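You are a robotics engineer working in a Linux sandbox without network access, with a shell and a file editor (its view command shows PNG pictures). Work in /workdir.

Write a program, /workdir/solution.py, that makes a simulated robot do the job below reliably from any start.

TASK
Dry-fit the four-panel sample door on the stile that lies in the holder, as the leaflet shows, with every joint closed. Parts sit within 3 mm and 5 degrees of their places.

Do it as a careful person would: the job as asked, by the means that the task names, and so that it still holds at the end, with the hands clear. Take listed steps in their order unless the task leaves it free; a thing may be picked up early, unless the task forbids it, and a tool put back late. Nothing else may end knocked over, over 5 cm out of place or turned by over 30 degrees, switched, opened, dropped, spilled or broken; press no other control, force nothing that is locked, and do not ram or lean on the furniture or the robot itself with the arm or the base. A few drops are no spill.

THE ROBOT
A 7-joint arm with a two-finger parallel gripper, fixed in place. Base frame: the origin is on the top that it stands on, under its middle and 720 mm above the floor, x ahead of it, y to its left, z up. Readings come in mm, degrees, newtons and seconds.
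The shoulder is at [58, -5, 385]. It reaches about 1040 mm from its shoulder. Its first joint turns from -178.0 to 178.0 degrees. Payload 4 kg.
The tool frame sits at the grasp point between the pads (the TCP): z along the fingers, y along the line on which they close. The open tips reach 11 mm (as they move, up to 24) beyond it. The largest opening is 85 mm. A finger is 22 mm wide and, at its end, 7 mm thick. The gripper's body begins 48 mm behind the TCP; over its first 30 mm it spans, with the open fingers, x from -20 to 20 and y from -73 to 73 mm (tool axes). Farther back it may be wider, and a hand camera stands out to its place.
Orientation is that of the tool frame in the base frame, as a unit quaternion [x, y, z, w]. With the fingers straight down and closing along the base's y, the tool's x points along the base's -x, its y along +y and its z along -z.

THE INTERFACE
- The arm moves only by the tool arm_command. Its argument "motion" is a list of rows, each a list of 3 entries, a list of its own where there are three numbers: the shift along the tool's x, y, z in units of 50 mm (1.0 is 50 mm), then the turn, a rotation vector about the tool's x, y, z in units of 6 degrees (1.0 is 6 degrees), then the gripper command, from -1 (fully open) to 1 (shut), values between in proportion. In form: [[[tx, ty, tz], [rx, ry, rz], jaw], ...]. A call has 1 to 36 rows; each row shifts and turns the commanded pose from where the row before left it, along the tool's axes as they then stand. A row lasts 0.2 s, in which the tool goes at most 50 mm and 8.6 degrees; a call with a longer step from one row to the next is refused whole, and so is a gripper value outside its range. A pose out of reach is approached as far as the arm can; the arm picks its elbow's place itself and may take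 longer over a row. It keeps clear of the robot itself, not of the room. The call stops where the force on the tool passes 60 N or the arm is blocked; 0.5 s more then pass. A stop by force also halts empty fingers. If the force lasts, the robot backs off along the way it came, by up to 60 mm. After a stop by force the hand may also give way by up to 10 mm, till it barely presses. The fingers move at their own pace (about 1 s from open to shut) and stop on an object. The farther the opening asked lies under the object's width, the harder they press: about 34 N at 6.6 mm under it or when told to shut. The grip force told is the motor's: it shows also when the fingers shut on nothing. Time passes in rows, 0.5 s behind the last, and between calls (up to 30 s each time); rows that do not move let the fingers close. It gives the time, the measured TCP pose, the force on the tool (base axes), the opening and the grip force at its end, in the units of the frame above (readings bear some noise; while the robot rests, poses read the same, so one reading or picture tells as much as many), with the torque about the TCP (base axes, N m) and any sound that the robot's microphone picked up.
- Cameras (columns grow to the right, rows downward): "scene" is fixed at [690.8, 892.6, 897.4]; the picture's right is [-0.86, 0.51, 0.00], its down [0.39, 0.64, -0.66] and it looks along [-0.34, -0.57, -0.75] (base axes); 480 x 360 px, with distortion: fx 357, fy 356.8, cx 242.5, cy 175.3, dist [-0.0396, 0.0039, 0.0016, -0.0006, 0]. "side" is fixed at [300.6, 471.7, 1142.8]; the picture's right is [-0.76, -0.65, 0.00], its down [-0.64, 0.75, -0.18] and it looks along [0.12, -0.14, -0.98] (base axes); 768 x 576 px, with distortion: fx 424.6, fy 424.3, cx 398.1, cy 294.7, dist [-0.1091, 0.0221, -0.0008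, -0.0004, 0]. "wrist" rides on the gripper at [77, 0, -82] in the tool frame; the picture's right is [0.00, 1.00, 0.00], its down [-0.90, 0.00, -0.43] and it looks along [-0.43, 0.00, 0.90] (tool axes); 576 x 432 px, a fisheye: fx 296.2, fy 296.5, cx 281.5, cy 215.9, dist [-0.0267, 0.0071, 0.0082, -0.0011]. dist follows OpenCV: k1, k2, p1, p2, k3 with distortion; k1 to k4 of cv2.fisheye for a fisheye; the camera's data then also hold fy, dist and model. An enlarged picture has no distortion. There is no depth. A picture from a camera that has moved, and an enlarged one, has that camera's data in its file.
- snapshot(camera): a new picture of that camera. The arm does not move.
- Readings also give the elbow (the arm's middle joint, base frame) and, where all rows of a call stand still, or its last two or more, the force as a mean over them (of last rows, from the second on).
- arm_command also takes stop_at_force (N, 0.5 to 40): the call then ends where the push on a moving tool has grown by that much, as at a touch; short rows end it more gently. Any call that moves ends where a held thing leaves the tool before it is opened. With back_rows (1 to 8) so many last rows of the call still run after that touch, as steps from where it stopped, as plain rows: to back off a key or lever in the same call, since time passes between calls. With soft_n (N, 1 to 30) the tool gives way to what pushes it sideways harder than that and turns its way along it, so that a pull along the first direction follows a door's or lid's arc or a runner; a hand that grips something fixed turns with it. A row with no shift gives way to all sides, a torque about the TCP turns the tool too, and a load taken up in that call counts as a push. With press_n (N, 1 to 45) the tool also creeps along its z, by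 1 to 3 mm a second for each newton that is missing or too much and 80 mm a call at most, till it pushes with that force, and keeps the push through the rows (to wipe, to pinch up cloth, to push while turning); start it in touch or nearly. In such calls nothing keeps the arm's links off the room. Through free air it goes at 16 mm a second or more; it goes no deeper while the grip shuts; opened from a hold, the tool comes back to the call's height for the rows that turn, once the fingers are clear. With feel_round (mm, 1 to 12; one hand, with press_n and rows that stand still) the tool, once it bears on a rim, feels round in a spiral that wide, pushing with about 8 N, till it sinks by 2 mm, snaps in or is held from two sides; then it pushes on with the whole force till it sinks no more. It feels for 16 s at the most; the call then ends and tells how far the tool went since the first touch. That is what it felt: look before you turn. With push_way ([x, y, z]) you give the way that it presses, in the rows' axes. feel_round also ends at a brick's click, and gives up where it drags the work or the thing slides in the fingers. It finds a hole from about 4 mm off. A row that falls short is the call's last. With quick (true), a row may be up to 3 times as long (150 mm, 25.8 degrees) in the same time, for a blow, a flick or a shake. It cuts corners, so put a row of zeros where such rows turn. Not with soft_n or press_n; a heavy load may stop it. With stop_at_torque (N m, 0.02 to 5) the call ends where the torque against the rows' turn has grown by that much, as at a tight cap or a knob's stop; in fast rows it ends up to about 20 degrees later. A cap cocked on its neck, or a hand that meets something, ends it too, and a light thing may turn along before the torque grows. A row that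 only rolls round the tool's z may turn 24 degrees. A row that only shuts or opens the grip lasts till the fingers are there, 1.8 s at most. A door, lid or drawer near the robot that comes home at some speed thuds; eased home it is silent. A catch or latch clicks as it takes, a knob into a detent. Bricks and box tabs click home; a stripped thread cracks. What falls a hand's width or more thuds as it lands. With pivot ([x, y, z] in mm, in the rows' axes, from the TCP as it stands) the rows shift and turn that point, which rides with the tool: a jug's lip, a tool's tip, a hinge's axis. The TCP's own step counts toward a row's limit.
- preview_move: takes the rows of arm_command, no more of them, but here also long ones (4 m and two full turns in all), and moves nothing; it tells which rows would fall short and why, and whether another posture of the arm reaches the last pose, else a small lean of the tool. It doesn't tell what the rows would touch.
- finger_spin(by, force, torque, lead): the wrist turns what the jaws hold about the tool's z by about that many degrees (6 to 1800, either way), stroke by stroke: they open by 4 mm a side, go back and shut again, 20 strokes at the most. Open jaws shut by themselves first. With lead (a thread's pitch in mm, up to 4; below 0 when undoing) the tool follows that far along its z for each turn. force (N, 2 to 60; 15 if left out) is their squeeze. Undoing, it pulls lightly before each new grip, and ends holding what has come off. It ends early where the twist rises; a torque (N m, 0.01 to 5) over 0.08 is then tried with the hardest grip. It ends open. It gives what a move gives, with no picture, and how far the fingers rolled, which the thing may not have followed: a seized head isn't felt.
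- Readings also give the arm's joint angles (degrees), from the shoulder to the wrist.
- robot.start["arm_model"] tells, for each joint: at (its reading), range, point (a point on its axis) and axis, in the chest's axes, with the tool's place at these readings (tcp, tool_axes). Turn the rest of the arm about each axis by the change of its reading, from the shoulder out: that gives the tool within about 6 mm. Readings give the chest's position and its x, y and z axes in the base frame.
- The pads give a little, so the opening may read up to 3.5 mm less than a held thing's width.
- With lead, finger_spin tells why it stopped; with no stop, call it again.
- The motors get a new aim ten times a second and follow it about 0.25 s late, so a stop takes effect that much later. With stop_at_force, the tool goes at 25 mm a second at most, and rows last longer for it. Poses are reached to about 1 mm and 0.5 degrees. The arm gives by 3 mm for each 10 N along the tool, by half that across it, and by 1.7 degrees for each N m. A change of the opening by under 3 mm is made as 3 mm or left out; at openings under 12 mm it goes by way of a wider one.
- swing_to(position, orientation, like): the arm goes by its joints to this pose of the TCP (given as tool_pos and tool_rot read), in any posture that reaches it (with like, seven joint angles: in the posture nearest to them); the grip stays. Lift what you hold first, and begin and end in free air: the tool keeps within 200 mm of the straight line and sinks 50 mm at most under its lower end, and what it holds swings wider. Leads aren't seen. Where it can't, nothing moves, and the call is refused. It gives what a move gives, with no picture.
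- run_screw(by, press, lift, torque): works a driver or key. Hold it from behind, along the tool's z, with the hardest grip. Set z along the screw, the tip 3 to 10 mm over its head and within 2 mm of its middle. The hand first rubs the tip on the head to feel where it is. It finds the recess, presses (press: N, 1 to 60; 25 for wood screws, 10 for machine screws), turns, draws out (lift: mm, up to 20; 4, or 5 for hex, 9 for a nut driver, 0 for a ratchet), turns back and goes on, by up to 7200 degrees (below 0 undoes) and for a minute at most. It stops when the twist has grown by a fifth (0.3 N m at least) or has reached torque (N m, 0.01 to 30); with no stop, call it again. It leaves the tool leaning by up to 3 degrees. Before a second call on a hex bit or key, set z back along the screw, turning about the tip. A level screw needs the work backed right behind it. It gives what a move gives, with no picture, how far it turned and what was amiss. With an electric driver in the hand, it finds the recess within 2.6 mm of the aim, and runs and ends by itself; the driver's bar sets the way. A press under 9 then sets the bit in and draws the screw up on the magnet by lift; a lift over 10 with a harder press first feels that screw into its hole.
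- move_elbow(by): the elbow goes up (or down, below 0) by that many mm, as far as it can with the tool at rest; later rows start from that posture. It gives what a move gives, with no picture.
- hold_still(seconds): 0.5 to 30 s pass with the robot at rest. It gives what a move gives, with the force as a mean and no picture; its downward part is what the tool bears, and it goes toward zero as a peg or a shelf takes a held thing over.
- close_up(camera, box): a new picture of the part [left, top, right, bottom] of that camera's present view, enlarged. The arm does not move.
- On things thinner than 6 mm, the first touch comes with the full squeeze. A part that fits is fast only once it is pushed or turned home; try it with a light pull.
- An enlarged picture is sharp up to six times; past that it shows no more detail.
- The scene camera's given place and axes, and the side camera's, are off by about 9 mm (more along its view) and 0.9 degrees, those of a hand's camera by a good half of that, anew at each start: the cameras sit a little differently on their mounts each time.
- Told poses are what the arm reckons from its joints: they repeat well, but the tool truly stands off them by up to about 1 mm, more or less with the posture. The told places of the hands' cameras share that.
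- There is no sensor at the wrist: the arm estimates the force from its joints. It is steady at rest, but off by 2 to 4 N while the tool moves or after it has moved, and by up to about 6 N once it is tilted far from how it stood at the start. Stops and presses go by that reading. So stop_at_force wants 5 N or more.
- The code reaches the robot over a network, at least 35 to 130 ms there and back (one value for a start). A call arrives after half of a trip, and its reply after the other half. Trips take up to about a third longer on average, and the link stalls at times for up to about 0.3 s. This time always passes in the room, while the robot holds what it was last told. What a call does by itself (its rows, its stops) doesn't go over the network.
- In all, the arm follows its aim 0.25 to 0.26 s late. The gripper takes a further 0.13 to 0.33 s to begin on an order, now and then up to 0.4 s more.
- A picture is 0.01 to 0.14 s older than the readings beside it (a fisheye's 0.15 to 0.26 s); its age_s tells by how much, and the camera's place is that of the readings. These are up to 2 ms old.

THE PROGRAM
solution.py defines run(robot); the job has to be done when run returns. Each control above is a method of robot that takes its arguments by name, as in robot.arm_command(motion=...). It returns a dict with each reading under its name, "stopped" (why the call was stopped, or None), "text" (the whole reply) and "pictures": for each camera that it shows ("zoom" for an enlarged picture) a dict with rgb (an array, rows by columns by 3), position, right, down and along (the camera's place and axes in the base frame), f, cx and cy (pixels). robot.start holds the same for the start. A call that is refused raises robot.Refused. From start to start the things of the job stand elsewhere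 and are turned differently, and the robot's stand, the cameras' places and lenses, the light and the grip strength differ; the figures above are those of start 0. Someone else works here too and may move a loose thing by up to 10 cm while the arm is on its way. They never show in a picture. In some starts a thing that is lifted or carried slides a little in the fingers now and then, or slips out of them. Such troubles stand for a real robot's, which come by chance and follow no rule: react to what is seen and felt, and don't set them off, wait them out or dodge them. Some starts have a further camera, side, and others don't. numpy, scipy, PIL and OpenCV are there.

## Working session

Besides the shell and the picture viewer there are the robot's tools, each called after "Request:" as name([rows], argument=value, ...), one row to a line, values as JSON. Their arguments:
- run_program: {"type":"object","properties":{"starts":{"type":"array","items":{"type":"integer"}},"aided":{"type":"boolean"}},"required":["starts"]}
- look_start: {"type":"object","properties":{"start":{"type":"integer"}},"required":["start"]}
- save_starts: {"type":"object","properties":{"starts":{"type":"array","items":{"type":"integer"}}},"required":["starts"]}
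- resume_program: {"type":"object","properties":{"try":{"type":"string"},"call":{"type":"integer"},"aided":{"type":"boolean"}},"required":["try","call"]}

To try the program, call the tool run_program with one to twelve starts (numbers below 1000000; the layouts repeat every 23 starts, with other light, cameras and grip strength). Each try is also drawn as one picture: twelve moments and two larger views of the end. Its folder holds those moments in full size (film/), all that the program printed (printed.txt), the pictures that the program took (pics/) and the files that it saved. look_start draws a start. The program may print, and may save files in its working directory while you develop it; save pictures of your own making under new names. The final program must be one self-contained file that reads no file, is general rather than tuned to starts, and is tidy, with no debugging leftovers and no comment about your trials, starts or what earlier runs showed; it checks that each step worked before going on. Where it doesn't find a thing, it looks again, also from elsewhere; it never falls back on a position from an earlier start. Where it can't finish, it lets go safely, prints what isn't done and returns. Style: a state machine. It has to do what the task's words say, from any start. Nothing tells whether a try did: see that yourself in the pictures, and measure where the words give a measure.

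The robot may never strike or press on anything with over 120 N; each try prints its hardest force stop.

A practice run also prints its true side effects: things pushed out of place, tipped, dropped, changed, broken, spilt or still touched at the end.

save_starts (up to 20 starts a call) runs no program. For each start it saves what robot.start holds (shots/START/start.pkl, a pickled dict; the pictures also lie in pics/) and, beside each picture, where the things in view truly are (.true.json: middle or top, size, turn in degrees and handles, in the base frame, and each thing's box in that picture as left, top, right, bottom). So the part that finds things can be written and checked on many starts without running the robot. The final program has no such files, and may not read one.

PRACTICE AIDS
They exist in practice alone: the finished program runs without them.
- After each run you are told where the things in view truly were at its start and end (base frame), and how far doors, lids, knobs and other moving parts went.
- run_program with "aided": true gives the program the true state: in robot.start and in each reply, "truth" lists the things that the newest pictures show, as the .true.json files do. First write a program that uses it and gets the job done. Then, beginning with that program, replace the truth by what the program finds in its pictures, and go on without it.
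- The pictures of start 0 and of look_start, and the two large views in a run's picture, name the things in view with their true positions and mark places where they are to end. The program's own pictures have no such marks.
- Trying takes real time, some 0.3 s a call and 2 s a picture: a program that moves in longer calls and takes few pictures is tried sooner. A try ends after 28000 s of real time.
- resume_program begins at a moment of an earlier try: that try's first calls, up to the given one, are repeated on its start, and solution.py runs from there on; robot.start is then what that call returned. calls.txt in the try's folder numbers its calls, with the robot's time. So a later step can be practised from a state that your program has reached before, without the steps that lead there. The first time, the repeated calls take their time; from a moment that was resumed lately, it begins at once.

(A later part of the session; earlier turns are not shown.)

Request:
run_program(starts=[220,221,222,223,224,225,226,227,228,229,230,231], aided=false)

```text
start 220: the program ran to its end; ended at 1025 s after 555 calls; force stops 0; side effects: none; picture: runs/074_start220/film.png
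truly, at the start (base frame, mm): door stile middle [377.0, 279.0, 20.0], turned 91.0 degrees; wide door rail middle [210.0, -42.0, 104.0], turned 58.0 degrees; lock rail middle [380.0, -149.0, 104.0], turned 58.0 degrees; narrow door rail middle [295.0, -96.0, 104.0], turned 58.0 degrees; short raised panel middle [349.0, 687.0, 47.0], turned 120.0 degrees; short raised panel middle [245.0, 627.0, 47.0], turned 120.0 degrees; short muntin middle [441.0, 361.0, 15.0], turned 82.0 degrees; long raised panel middle [297.0, 657.0, 47.0], turned 120.0 degrees; long raised panel middle [194.0, 597.0, 47.0], turned 120.0 degrees; long muntin middle [434.0, 178.0, 15.0], turned 96.0 degrees; door stile middle [265.0, 270.0, 32.0], turned 90.0 degrees; panel stand middle [271.0, 642.0, 10.0], turned 120.0 degrees
truly, at the end (base frame, mm): door stile middle [266.0, 270.0, 212.0], turned 90.0 degrees; wide door rail middle [266.0, 100.0, 122.0], turned 90.0 degrees; lock rail middle [266.0, 255.0, 122.0], turned 90.0 degrees; narrow door rail middle [266.0, 450.0, 122.0], turned 90.0 degrees; short raised panel middle [265.0, 180.0, 79.0], turned -90.0 degrees; short raised panel middle [266.0, 180.0, 164.0], turned -90.0 degrees; short muntin middle [265.0, 180.0, 122.0], turned 90.0 degrees; long raised panel middle [266.0, 354.0, 164.0], turned -90.0 degrees; long raised panel middle [265.0, 355.0, 79.0], turned -90.0 degrees; long muntin middle [266.0, 355.0, 122.0], turned 90.0 degrees; door stile middle [265.0, 270.0, 32.0], turned 90.0 degrees
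GRASP: the arm stopped short: stopped in row 8: the held thing left the tool; the commanded pose is now the measured one
The door is fitted, with every joint closed.

start 221: the program ran to its end; ended at 886 s after 498 calls; force stops 0; side effects: none; picture: runs/074_start221/film.png
truly, at the start (base frame, mm): door stile middle [358.0, 236.0, 20.0], turned 88.0 degrees; wide door rail middle [211.0, -116.0, 104.0], turned 107.0 degrees; lock rail middle [402.0, -56.0, 104.0], turned 107.0 degrees; narrow door rail middle [307.0, -86.0, 104.0], turned 107.0 degrees; short raised panel middle [330.0, 613.0, 47.0], turned 60.0 degrees; short raised panel middle [226.0, 673.0, 47.0], turned 60.0 degrees; short muntin middle [443.0, 441.0, 15.0], turned 89.0 degrees; long raised panel middle [278.0, 643.0, 47.0], turned 60.0 degrees; long raised panel middle [174.0, 703.0, 47.0], turned 60.0 degrees; long muntin middle [420.0, 173.0, 15.0], turned 92.0 degrees; door stile middle [265.0, 270.0, 32.0], turned 90.0 degrees
truly, at the end (base frame, mm): door stile middle [265.0, 270.0, 212.0], turned 90.0 degrees; wide door rail middle [265.0, 100.0, 122.0], turned 90.0 degrees; lock rail middle [265.0, 255.0, 122.0], turned 90.0 degrees; narrow door rail middle [265.0, 450.0, 122.0], turned 90.0 degrees; short raised panel middle [265.0, 181.0, 79.0], turned -90.0 degrees; short raised panel middle [264.0, 180.0, 164.0], turned -90.0 degrees; short muntin middle [265.0, 180.0, 122.0], turned 90.0 degrees; long raised panel middle [265.0, 355.0, 79.0], turned -90.0 degrees; long raised panel middle [265.0, 356.0, 164.0], turned -90.0 degrees; long muntin middle [265.0, 356.0, 122.0], turned 90.0 degrees; door stile middle [265.0, 270.0, 32.0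], turned 90.0 degrees
The door is fitted, with every joint closed.

start 222: the program ran to its end; ended at 1570 s after 806 calls; force stops 0; side effects: none; picture: runs/074_start222/film.png
truly, at the start (base frame, mm): door stile middle [354.0, 298.0, 20.0], turned 91.0 degrees; wide door rail middle [167.0, -73.0, 104.0], turned 83.0 degrees; lock rail middle [366.0, -96.0, 104.0], turned 83.0 degrees; narrow door rail middle [266.0, -84.0, 104.0], turned 83.0 degrees; short raised panel middle [392.0, 653.0, 47.0], turned 92.0 degrees; short raised panel middle [272.0, 649.0, 47.0], turned 92.0 degrees; short muntin middle [425.0, 358.0, 15.0], turned 81.0 degrees; long raised panel middle [332.0, 651.0, 47.0], turned 92.0 degrees; long raised panel middle [212.0, 647.0, 47.0], turned 92.0 degrees; long muntin middle [425.0, 194.0, 15.0], turned 98.0 degrees; door stile middle [265.0, 270.0, 32.0], turned 90.0 degrees; rail block middle [266.0, -84.0, 17.0], turned 83.0 degrees
truly, at the end (base frame, mm): door stile middle [265.0, 269.0, 212.0], turned 90.0 degrees; wide door rail middle [265.0, 99.0, 122.0], turned 90.0 degrees; lock rail middle [265.0, 255.0, 122.0], turned 90.0 degrees; narrow door rail middle [265.0, 450.0, 122.0], turned 90.0 degrees; short raised panel middle [265.0, 180.0, 164.0], turned -90.0 degrees; short raised panel middle [265.0, 179.0, 79.0], turned -90.0 degrees; short muntin middle [265.0, 179.0, 122.0], turned 90.0 degrees; long raised panel middle [265.0, 355.0, 164.0], turned -90.0 degrees; long raised panel middle [265.0, 354.0, 79.0], turned -90.0 degrees; long muntin middle [265.0, 355.0, 122.0], turned 90.0 degrees; door stile middle [265.0, 269.0, 32.0], turned 90.0 degrees
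CARRY: the arm stopped short: stopped in row 16: the held thing left the tool; the commanded pose is now the measured one
CARRY: the arm stopped short: stopped in row 8: the held thing left the tool; the commanded pose is now the measured one
The door is fitted, with every joint closed.

start 223: the program ran to its end; ended at 903 s after 514 calls; force stops 0; side effects: none; picture: runs/074_start223/film.png
truly, at the start (base frame, mm): door stile middle [359.0, 266.0, 20.0], turned 93.0 degrees; wide door rail middle [184.0, -48.0, 104.0], turned 94.0 degrees; lock rail middle [384.0, -32.0, 104.0], turned 94.0 degrees; narrow door rail middle [284.0, -40.0, 104.0], turned 94.0 degrees; short raised panel middle [408.0, 574.0, 47.0], turned 69.0 degrees; short raised panel middle [296.0, 618.0, 47.0], turned 69.0 degrees; short muntin middle [437.0, 380.0, 15.0], turned 89.0 degrees; long raised panel middle [352.0, 596.0, 47.0], turned 69.0 degrees; long raised panel middle [240.0, 639.0, 47.0], turned 69.0 degrees; long muntin middle [429.0, 220.0, 15.0], turned 97.0 degrees; door stile middle [265.0, 270.0, 32.0], turned 90.0 degrees; rail block middle [284.0, -40.0, 17.0], turned 94.0 degrees
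truly, at the end (base frame, mm): door stile middle [265.0, 270.0, 212.0], turned 90.0 degrees; wide door rail middle [265.0, 100.0, 122.0], turned 90.0 degrees; lock rail middle [265.0, 255.0, 122.0], turned 90.0 degrees; narrow door rail middle [265.0, 450.0, 122.0], turned 90.0 degrees; short raised panel middle [265.0, 180.0, 164.0], turned -90.0 degrees; short raised panel middle [265.0, 179.0, 79.0], turned -90.0 degrees; short muntin middle [265.0, 180.0, 122.0], turned 90.0 degrees; long raised panel middle [265.0, 355.0, 79.0], turned -90.0 degrees; long raised panel middle [265.0, 354.0, 164.0], turned 90.0 degrees; long muntin middle [265.0, 356.0, 122.0], turned 90.0 degrees; door stile middle [265.0, 270.0, 32.0], turned 90.0 degrees
The door is fitted, with every joint closed.

start 224: the program ran to its end; ended at 943 s after 529 calls; force stops 0; side effects: none; picture: runs/074_start224/film.png
truly, at the start (base frame, mm): door stile middle [353.0, 302.0, 20.0], turned 90.0 degrees; wide door rail middle [168.0, -41.0, 104.0], turned 74.0 degrees; lock rail middle [360.0, -96.0, 104.0], turned 74.0 degrees; narrow door rail middle [264.0, -68.0, 104.0], turned 74.0 degrees; short raised panel middle [362.0, 678.0, 47.0], turned 116.0 degrees; short raised panel middle [254.0, 625.0, 47.0], turned 116.0 degrees; short muntin middle [424.0, 457.0, 15.0], turned 96.0 degrees; long raised panel middle [308.0, 651.0, 47.0], turned 116.0 degrees; long raised panel middle [200.0, 598.0, 47.0], turned 116.0 degrees; long muntin middle [418.0, 231.0, 15.0], turned 76.0 degrees; door stile middle [265.0, 270.0, 32.0], turned 90.0 degrees
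truly, at the end (base frame, mm): door stile middle [266.0, 270.0, 212.0], turned 90.0 degrees; wide door rail middle [265.0, 100.0, 122.0], turned 90.0 degrees; lock rail middle [265.0, 255.0, 122.0], turned 90.0 degrees; narrow door rail middle [266.0, 451.0, 122.0], turned 90.0 degrees; short raised panel middle [265.0, 180.0, 79.0], turned -90.0 degrees; short raised panel middle [266.0, 181.0, 164.0], turned -90.0 degrees; short muntin middle [266.0, 180.0, 122.0], turned 90.0 degrees; long raised panel middle [266.0, 356.0, 164.0], turned -90.0 degrees; long raised panel middle [265.0, 356.0, 79.0], turned -90.0 degrees; long muntin middle [266.0, 356.0, 122.0], turned 90.0 degrees; door stile middle [265.0, 270.0, 32.0], turned 90.0 degrees
The door is fitted, with every joint closed.

start 225: the program ran to its end; ended at 897 s after 530 calls; force stops 0; side effects: none; picture: runs/074_start225/film.png
truly, at the start (base frame, mm): door stile middle [362.0, 281.0, 20.0], turned 89.0 degrees; wide door rail middle [178.0, -59.0, 104.0], turned 68.0 degrees; lock rail middle [363.0, -135.0, 104.0], turned 68.0 degrees; narrow door rail middle [271.0, -97.0, 104.0], turned 68.0 degrees; short raised panel middle [327.0, 591.0, 47.0], turned 91.0 degrees; short raised panel middle [207.0, 588.0, 47.0], turned 91.0 degrees; short muntin middle [442.0, 438.0, 15.0], turned 93.0 degrees; long raised panel middle [267.0, 590.0, 47.0], turned 91.0 degrees; long raised panel middle [147.0, 587.0, 47.0], turned 91.0 degrees; long muntin middle [427.0, 236.0, 15.0], turned 92.0 degrees; door stile middle [265.0, 270.0, 32.0], turned 90.0 degrees; panel stand middle [237.0, 589.0, 10.0], turned 91.0 degrees
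truly, at the end (base frame, mm): door stile middle [265.0, 271.0, 212.0], turned 90.0 degrees; wide door rail middle [265.0, 100.0, 122.0], turned 90.0 degrees; lock rail middle [265.0, 255.0, 122.0], turned 90.0 degrees; narrow door rail middle [265.0, 450.0, 122.0], turned 90.0 degrees; short raised panel middle [266.0, 180.0, 164.0], turned -90.0 degrees; short raised panel middle [265.0, 180.0, 79.0], turned -90.0 degrees; short muntin middle [265.0, 180.0, 122.0], turned 90.0 degrees; long raised panel middle [265.0, 356.0, 79.0], turned -90.0 degrees; long raised panel middle [265.0, 356.0, 164.0], turned 90.0 degrees; long muntin middle [265.0, 356.0, 122.0], turned 90.0 degrees; door stile middle [265.0, 270.0, 32.0], turned 90.0 degrees
The door is fitted, with every joint closed.

start 226: the program ran to its end; ended at 972 s after 549 calls; force stops 0; side effects: none; picture: runs/074_start226/film.png
truly, at the start (base frame, mm): door stile middle [375.0, 299.0, 20.0], turned 90.0 degrees; wide door rail middle [217.0, -71.0, 104.0], turned 74.0 degrees; lock rail middle [410.0, -125.0, 104.0], turned 74.0 degrees; narrow door rail middle [314.0, -98.0, 104.0], turned 74.0 degrees; short raised panel middle [336.0, 639.0, 47.0], turned 91.0 degrees; short raised panel middle [216.0, 638.0, 47.0], turned 91.0 degrees; short muntin middle [426.0, 405.0, 15.0], turned 82.0 degrees; long raised panel middle [276.0, 639.0, 47.0], turned 91.0 degrees; long raised panel middle [156.0, 637.0, 47.0], turned 91.0 degrees; long muntin middle [428.0, 193.0, 15.0], turned 82.0 degrees; door stile middle [265.0, 270.0, 32.0], turned 90.0 degrees; leaflet middle [-71.0, 517.0, 133.0], turned 91.0 degrees; panel stand middle [246.0, 638.0, 10.0],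 turned 91.0 degrees
truly, at the end (base frame, mm): door stile middle [266.0, 271.0, 212.0], turned 90.0 degrees; wide door rail middle [266.0, 101.0, 122.0], turned 90.0 degrees; lock rail middle [265.0, 256.0, 122.0], turned 90.0 degrees; narrow door rail middle [266.0, 451.0, 122.0], turned 90.0 degrees; short raised panel middle [266.0, 181.0, 164.0], turned -90.0 degrees; short raised panel middle [265.0, 180.0, 79.0], turned -90.0 degrees; short muntin middle [266.0, 181.0, 122.0], turned 90.0 degrees; long raised panel middle [266.0, 356.0, 79.0], turned -90.0 degrees; long raised panel middle [266.0, 355.0, 164.0], turned 90.0 degrees; long muntin middle [266.0, 356.0, 122.0], turned 90.0 degrees; door stile middle [265.0, 270.0, 32.0], turned 90.0 degrees
The door is fitted, with every joint closed.

start 227: the program ran to its end; ended at 1059 s after 624 calls; force stops 0; side effects: none; picture: runs/074_start227/film.png
truly, at the start (base frame, mm): door stile middle [361.0, 327.0, 20.0], turned 92.0 degrees; wide door rail middle [185.0, -27.0, 104.0], turned 85.0 degrees; lock rail middle [384.0, -43.0, 104.0], turned 85.0 degrees; narrow door rail middle [284.0, -35.0, 104.0], turned 85.0 degrees; short raised panel middle [336.0, 627.0, 47.0], turned 78.0 degrees; short raised panel middle [219.0, 652.0, 47.0], turned 78.0 degrees; short muntin middle [431.0, 437.0, 15.0], turned 79.0 degrees; long raised panel middle [277.0, 640.0, 47.0], turned 78.0 degrees; long raised panel middle [160.0, 665.0, 47.0], turned 78.0 degrees; long muntin middle [425.0, 185.0, 15.0], turned 96.0 degrees; door stile middle [265.0, 270.0, 32.0], turned 90.0 degrees
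truly, at the end (base frame, mm): door stile middle [265.0, 271.0, 212.0], turned 90.0 degrees; wide door rail middle [265.0, 101.0, 122.0], turned 90.0 degrees; lock rail middle [265.0, 256.0, 122.0], turned 90.0 degrees; narrow door rail middle [265.0, 451.0, 122.0], turned 90.0 degrees; short raised panel middle [265.0, 181.0, 164.0], turned -90.0 degrees; short raised panel middle [265.0, 181.0, 79.0], turned -90.0 degrees; short muntin middle [265.0, 181.0, 122.0], turned 90.0 degrees; long raised panel middle [265.0, 356.0, 164.0], turned 90.0 degrees; long raised panel middle [265.0, 357.0, 79.0], turned -90.0 degrees; long muntin middle [265.0, 356.0, 122.0], turned 90.0 degrees; door stile middle [265.0, 271.0, 32.0], turned 90.0 degrees
GRASP: the part is not in the fingers as it should be
The door is fitted, with every joint closed.

start 228: the program ran to its end; ended at 1253 s after 708 calls; force stops 0; side effects: none; picture: runs/074_start228/film.png
truly, at the start (base frame, mm): door stile middle [357.0, 252.0, 20.0], turned 90.0 degrees; wide door rail middle [206.0, -33.0, 104.0], turned 87.0 degrees; lock rail middle [406.0, -44.0, 104.0], turned 87.0 degrees; narrow door rail middle [306.0, -38.0, 104.0], turned 87.0 degrees; short raised panel middle [335.0, 621.0, 47.0], turned 62.0 degrees; short raised panel middle [229.0, 678.0, 47.0], turned 62.0 degrees; short muntin middle [409.0, 321.0, 15.0], turned 86.0 degrees; long raised panel middle [282.0, 650.0, 47.0], turned 62.0 degrees; long raised panel middle [176.0, 707.0, 47.0], turned 62.0 degrees; long muntin middle [415.0, 137.0, 15.0], turned 96.0 degrees; door stile middle [265.0, 270.0, 32.0], turned 90.0 degrees; leaflet middle [-70.0, 564.0, 133.0], turned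 95.0 degrees; panel stand middle [256.0, 664.0, 10.0], turned 62.0 degrees
truly, at the end (base frame, mm): door stile middle [265.0, 271.0, 212.0], turned 90.0 degrees; wide door rail middle [265.0, 101.0, 122.0], turned 90.0 degrees; lock rail middle [265.0, 256.0, 122.0], turned 90.0 degrees; narrow door rail middle [265.0, 451.0, 122.0], turned 90.0 degrees; short raised panel middle [265.0, 181.0, 164.0], turned -90.0 degrees; short raised panel middle [265.0, 181.0, 79.0], turned -90.0 degrees; short muntin middle [265.0, 181.0, 122.0], turned 90.0 degrees; long raised panel middle [265.0, 356.0, 79.0], turned -90.0 degrees; long raised panel middle [265.0, 356.0, 164.0], turned -90.0 degrees; long muntin middle [265.0, 356.0, 122.0], turned 90.0 degrees; door stile middle [265.0, 271.0, 32.0], turned 90.0 degrees
The door is fitted, with every joint closed.

start 229: the program ran to its end; ended at 956 s after 517 calls; force stops 0; side effects: none; picture: runs/074_start229/film.png
truly, at the start (base frame, mm): door stile middle [360.0, 216.0, 20.0], turned 88.0 degrees; wide door rail middle [170.0, -187.0, 104.0], turned 117.0 degrees; lock rail middle [349.0, -97.0, 104.0], turned 117.0 degrees; narrow door rail middle [259.0, -142.0, 104.0], turned 117.0 degrees; short raised panel middle [408.0, 574.0, 47.0], turned 77.0 degrees; short raised panel middle [291.0, 602.0, 47.0], turned 77.0 degrees; short muntin middle [433.0, 307.0, 15.0], turned 100.0 degrees; long raised panel middle [350.0, 588.0, 47.0], turned 77.0 degrees; long raised panel middle [233.0, 616.0, 47.0], turned 77.0 degrees; long muntin middle [434.0, 76.0, 15.0], turned 86.0 degrees; door stile middle [265.0, 220.0, 32.0], turned 90.0 degrees; panel stand middle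 [321.0, 595.0, 10.0], turned 77.0 degrees; leaflet middle [61.0, 510.0, 133.0], turned 90.0 degrees
truly, at the end (base frame, mm): door stile middle [266.0, 221.0, 212.0], turned 90.0 degrees; wide door rail middle [266.0, 51.0, 122.0], turned 90.0 degrees; lock rail middle [266.0, 206.0, 122.0], turned 90.0 degrees; narrow door rail middle [266.0, 401.0, 122.0], turned 90.0 degrees; short raised panel middle [265.0, 131.0, 79.0], turned -90.0 degrees; short raised panel middle [266.0, 131.0, 164.0], turned -90.0 degrees; short muntin middle [265.0, 132.0, 122.0], turned 90.0 degrees; long raised panel middle [266.0, 306.0, 164.0], turned 90.0 degrees; long raised panel middle [265.0, 306.0, 79.0], turned -90.0 degrees; long muntin middle [266.0, 307.0, 122.0], turned 90.0 degrees; door stile middle [265.0, 221.0, 32.0], turned 90.0 degrees
The door is fitted, with every joint closed.

start 230: the program ran to its end; ended at 1188 s after 693 calls; force stops 0; side effects: none; picture: runs/074_start230/film.png
truly, at the start (base frame, mm): door stile middle [368.0, 292.0, 20.0], turned 93.0 degrees; wide door rail middle [223.0, -103.0, 104.0], turned 92.0 degrees; lock rail middle [423.0, -96.0, 104.0], turned 92.0 degrees; narrow door rail middle [323.0, -99.0, 104.0], turned 92.0 degrees; short raised panel middle [395.0, 632.0, 47.0], turned 101.0 degrees; short raised panel middle [277.0, 609.0, 47.0], turned 101.0 degrees; short muntin middle [433.0, 411.0, 15.0], turned 85.0 degrees; long raised panel middle [336.0, 621.0, 47.0], turned 101.0 degrees; long raised panel middle [218.0, 597.0, 47.0], turned 101.0 degrees; long muntin middle [428.0, 190.0, 15.0], turned 95.0 degrees; door stile middle [265.0, 270.0, 32.0], turned 90.0 degrees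; leaflet middle [45.0, 552.0, 133.0], turned 97.0 degrees; panel stand middle [306.0, 615.0, 10.0], turned 101.0 degrees
truly, at the end (base frame, mm): door stile middle [266.0, 271.0, 212.0], turned 90.0 degrees; wide door rail middle [265.0, 101.0, 122.0], turned 90.0 degrees; lock rail middle [265.0, 256.0, 122.0], turned 90.0 degrees; narrow door rail middle [265.0, 451.0, 122.0], turned 90.0 degrees; short raised panel middle [265.0, 180.0, 79.0], turned -90.0 degrees; short raised panel middle [265.0, 181.0, 164.0], turned -90.0 degrees; short muntin middle [265.0, 180.0, 122.0], turned 90.0 degrees; long raised panel middle [265.0, 356.0, 164.0], turned -90.0 degrees; long raised panel middle [265.0, 356.0, 79.0], turned 90.0 degrees; long muntin middle [265.0, 356.0, 122.0], turned 90.0 degrees; door stile middle [265.0, 270.0, 32.0], turned 90.0 degrees
The door is fitted, with every joint closed.

start 231: the program ran to its end; ended at 933 s after 519 calls; force stops 0; side effects: none; picture: runs/074_start231/film.png
truly, at the start (base frame, mm): door stile middle [369.0, 289.0, 20.0], turned 91.0 degrees; wide door rail middle [181.0, -120.0, 104.0], turned 118.0 degrees; lock rail middle [357.0, -25.0, 104.0], turned 118.0 degrees; narrow door rail middle [269.0, -72.0, 104.0], turned 118.0 degrees; short raised panel middle [363.0, 677.0, 47.0], turned 113.0 degrees; short raised panel middle [253.0, 629.0, 47.0], turned 113.0 degrees; short muntin middle [423.0, 445.0, 15.0], turned 96.0 degrees; long raised panel middle [308.0, 653.0, 47.0], turned 113.0 degrees; long raised panel middle [198.0, 606.0, 47.0], turned 113.0 degrees; long muntin middle [431.0, 228.0, 15.0], turned 89.0 degrees; door stile middle [265.0, 270.0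, 32.0], turned 90.0 degrees; leaflet middle [-27.0, 541.0, 133.0], turned 93.0 degrees; panel stand middle [280.0, 641.0, 10.0], turned 113.0 degrees
truly, at the end (base frame, mm): door stile middle [265.0, 270.0, 212.0], turned 90.0 degrees; wide door rail middle [265.0, 100.0, 122.0], turned 90.0 degrees; lock rail middle [265.0, 256.0, 122.0], turned 90.0 degrees; narrow door rail middle [265.0, 451.0, 122.0], turned 90.0 degrees; short raised panel middle [265.0, 181.0, 79.0], turned -90.0 degrees; short raised panel middle [265.0, 180.0, 164.0], turned -90.0 degrees; short muntin middle [265.0, 181.0, 122.0], turned 90.0 degrees; long raised panel middle [265.0, 355.0, 164.0], turned -90.0 degrees; long raised panel middle [265.0, 356.0, 79.0], turned -90.0 degrees; long muntin middle [265.0, 356.0, 122.0], turned 90.0 degrees; door stile middle [265.0, 270.0, 32.0], turned 90.0 degrees
The door is fitted, with every joint closed.
```

View /workdir/runs/074_start228/film.png

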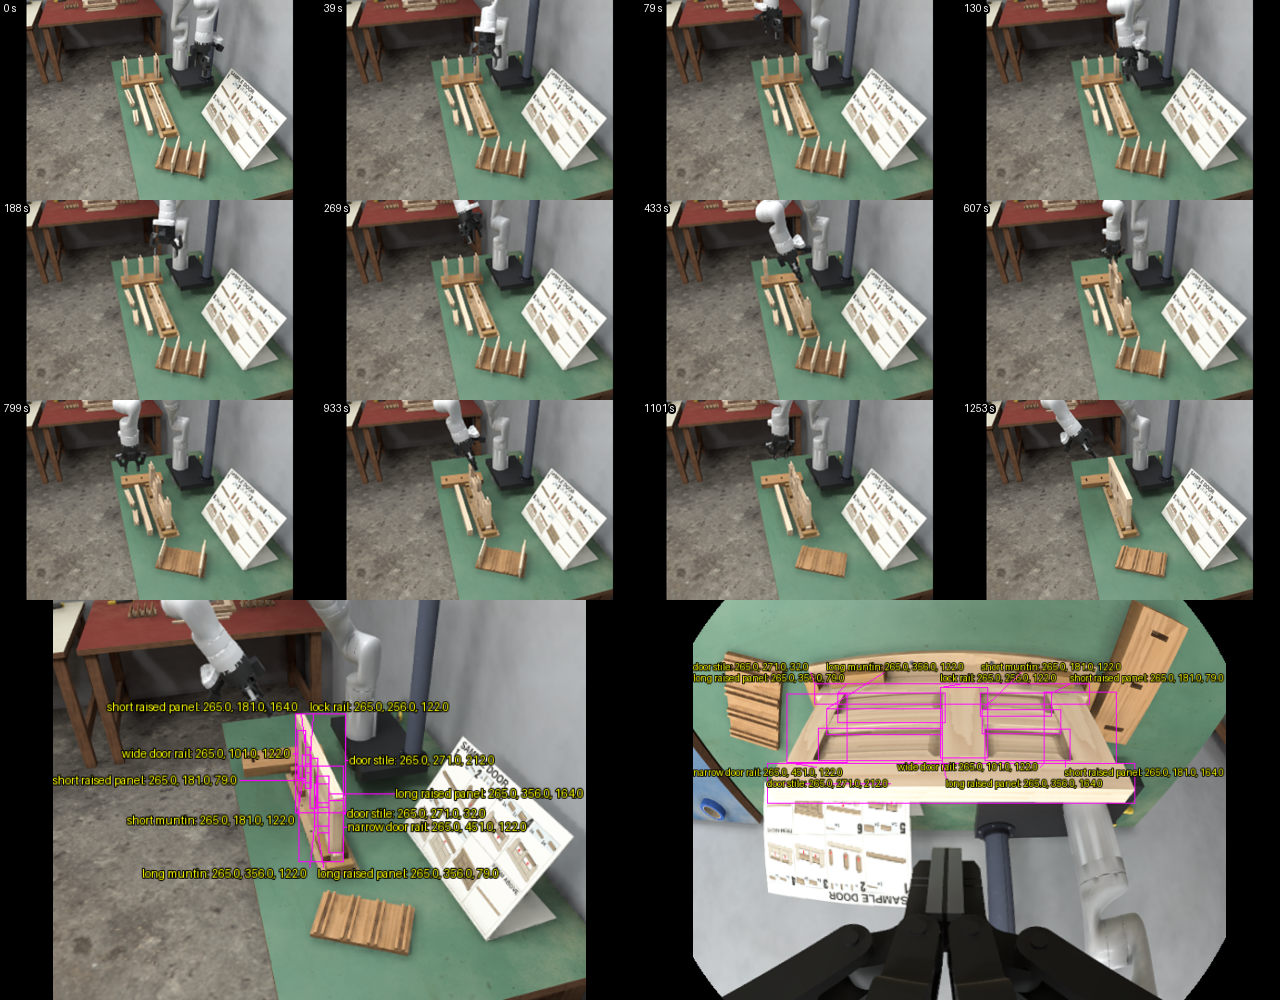

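View /workdir/runs/074_start230/film.png

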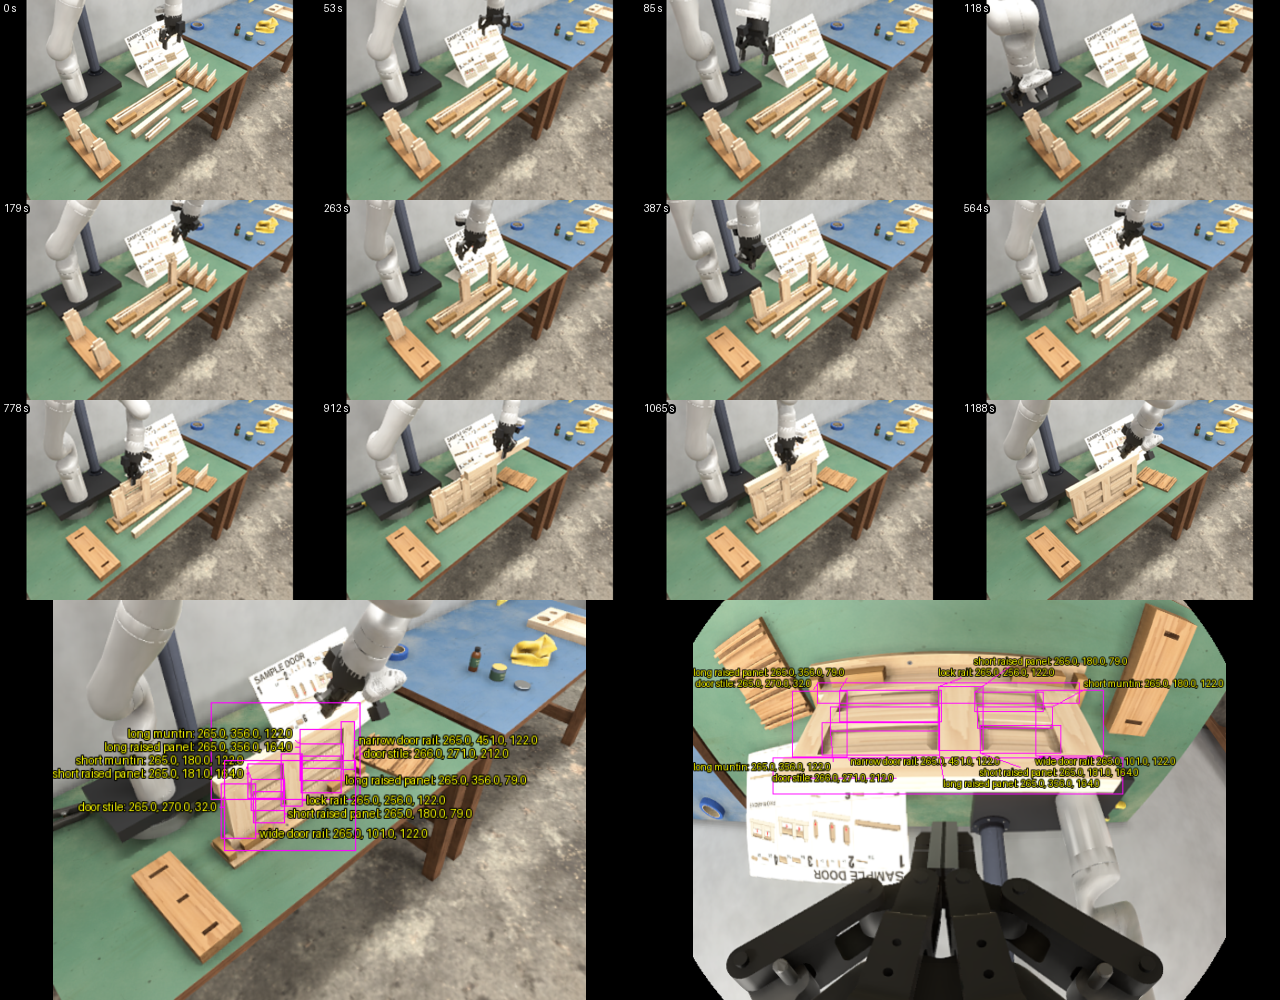

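```bash
cd /workdir && cmp solution.py dev/final_v6.py && cmp solution.py runs/074_start231/solution.py && cmp solution.py runs/073_start208/solution.py && echo "same file"; grep -nEi 'open\(|truth|pickle|note\(|debug|todo|trial|import os' solution.py; grep -c 'left the tool' runs/07[34]_*/printed.txt | grep -v ':0'
```

```text
same file
runs/073_start216/printed.txt:1
runs/073_start217/printed.txt:1
runs/074_start220/printed.txt:1
runs/074_start222/printed.txt:2
```

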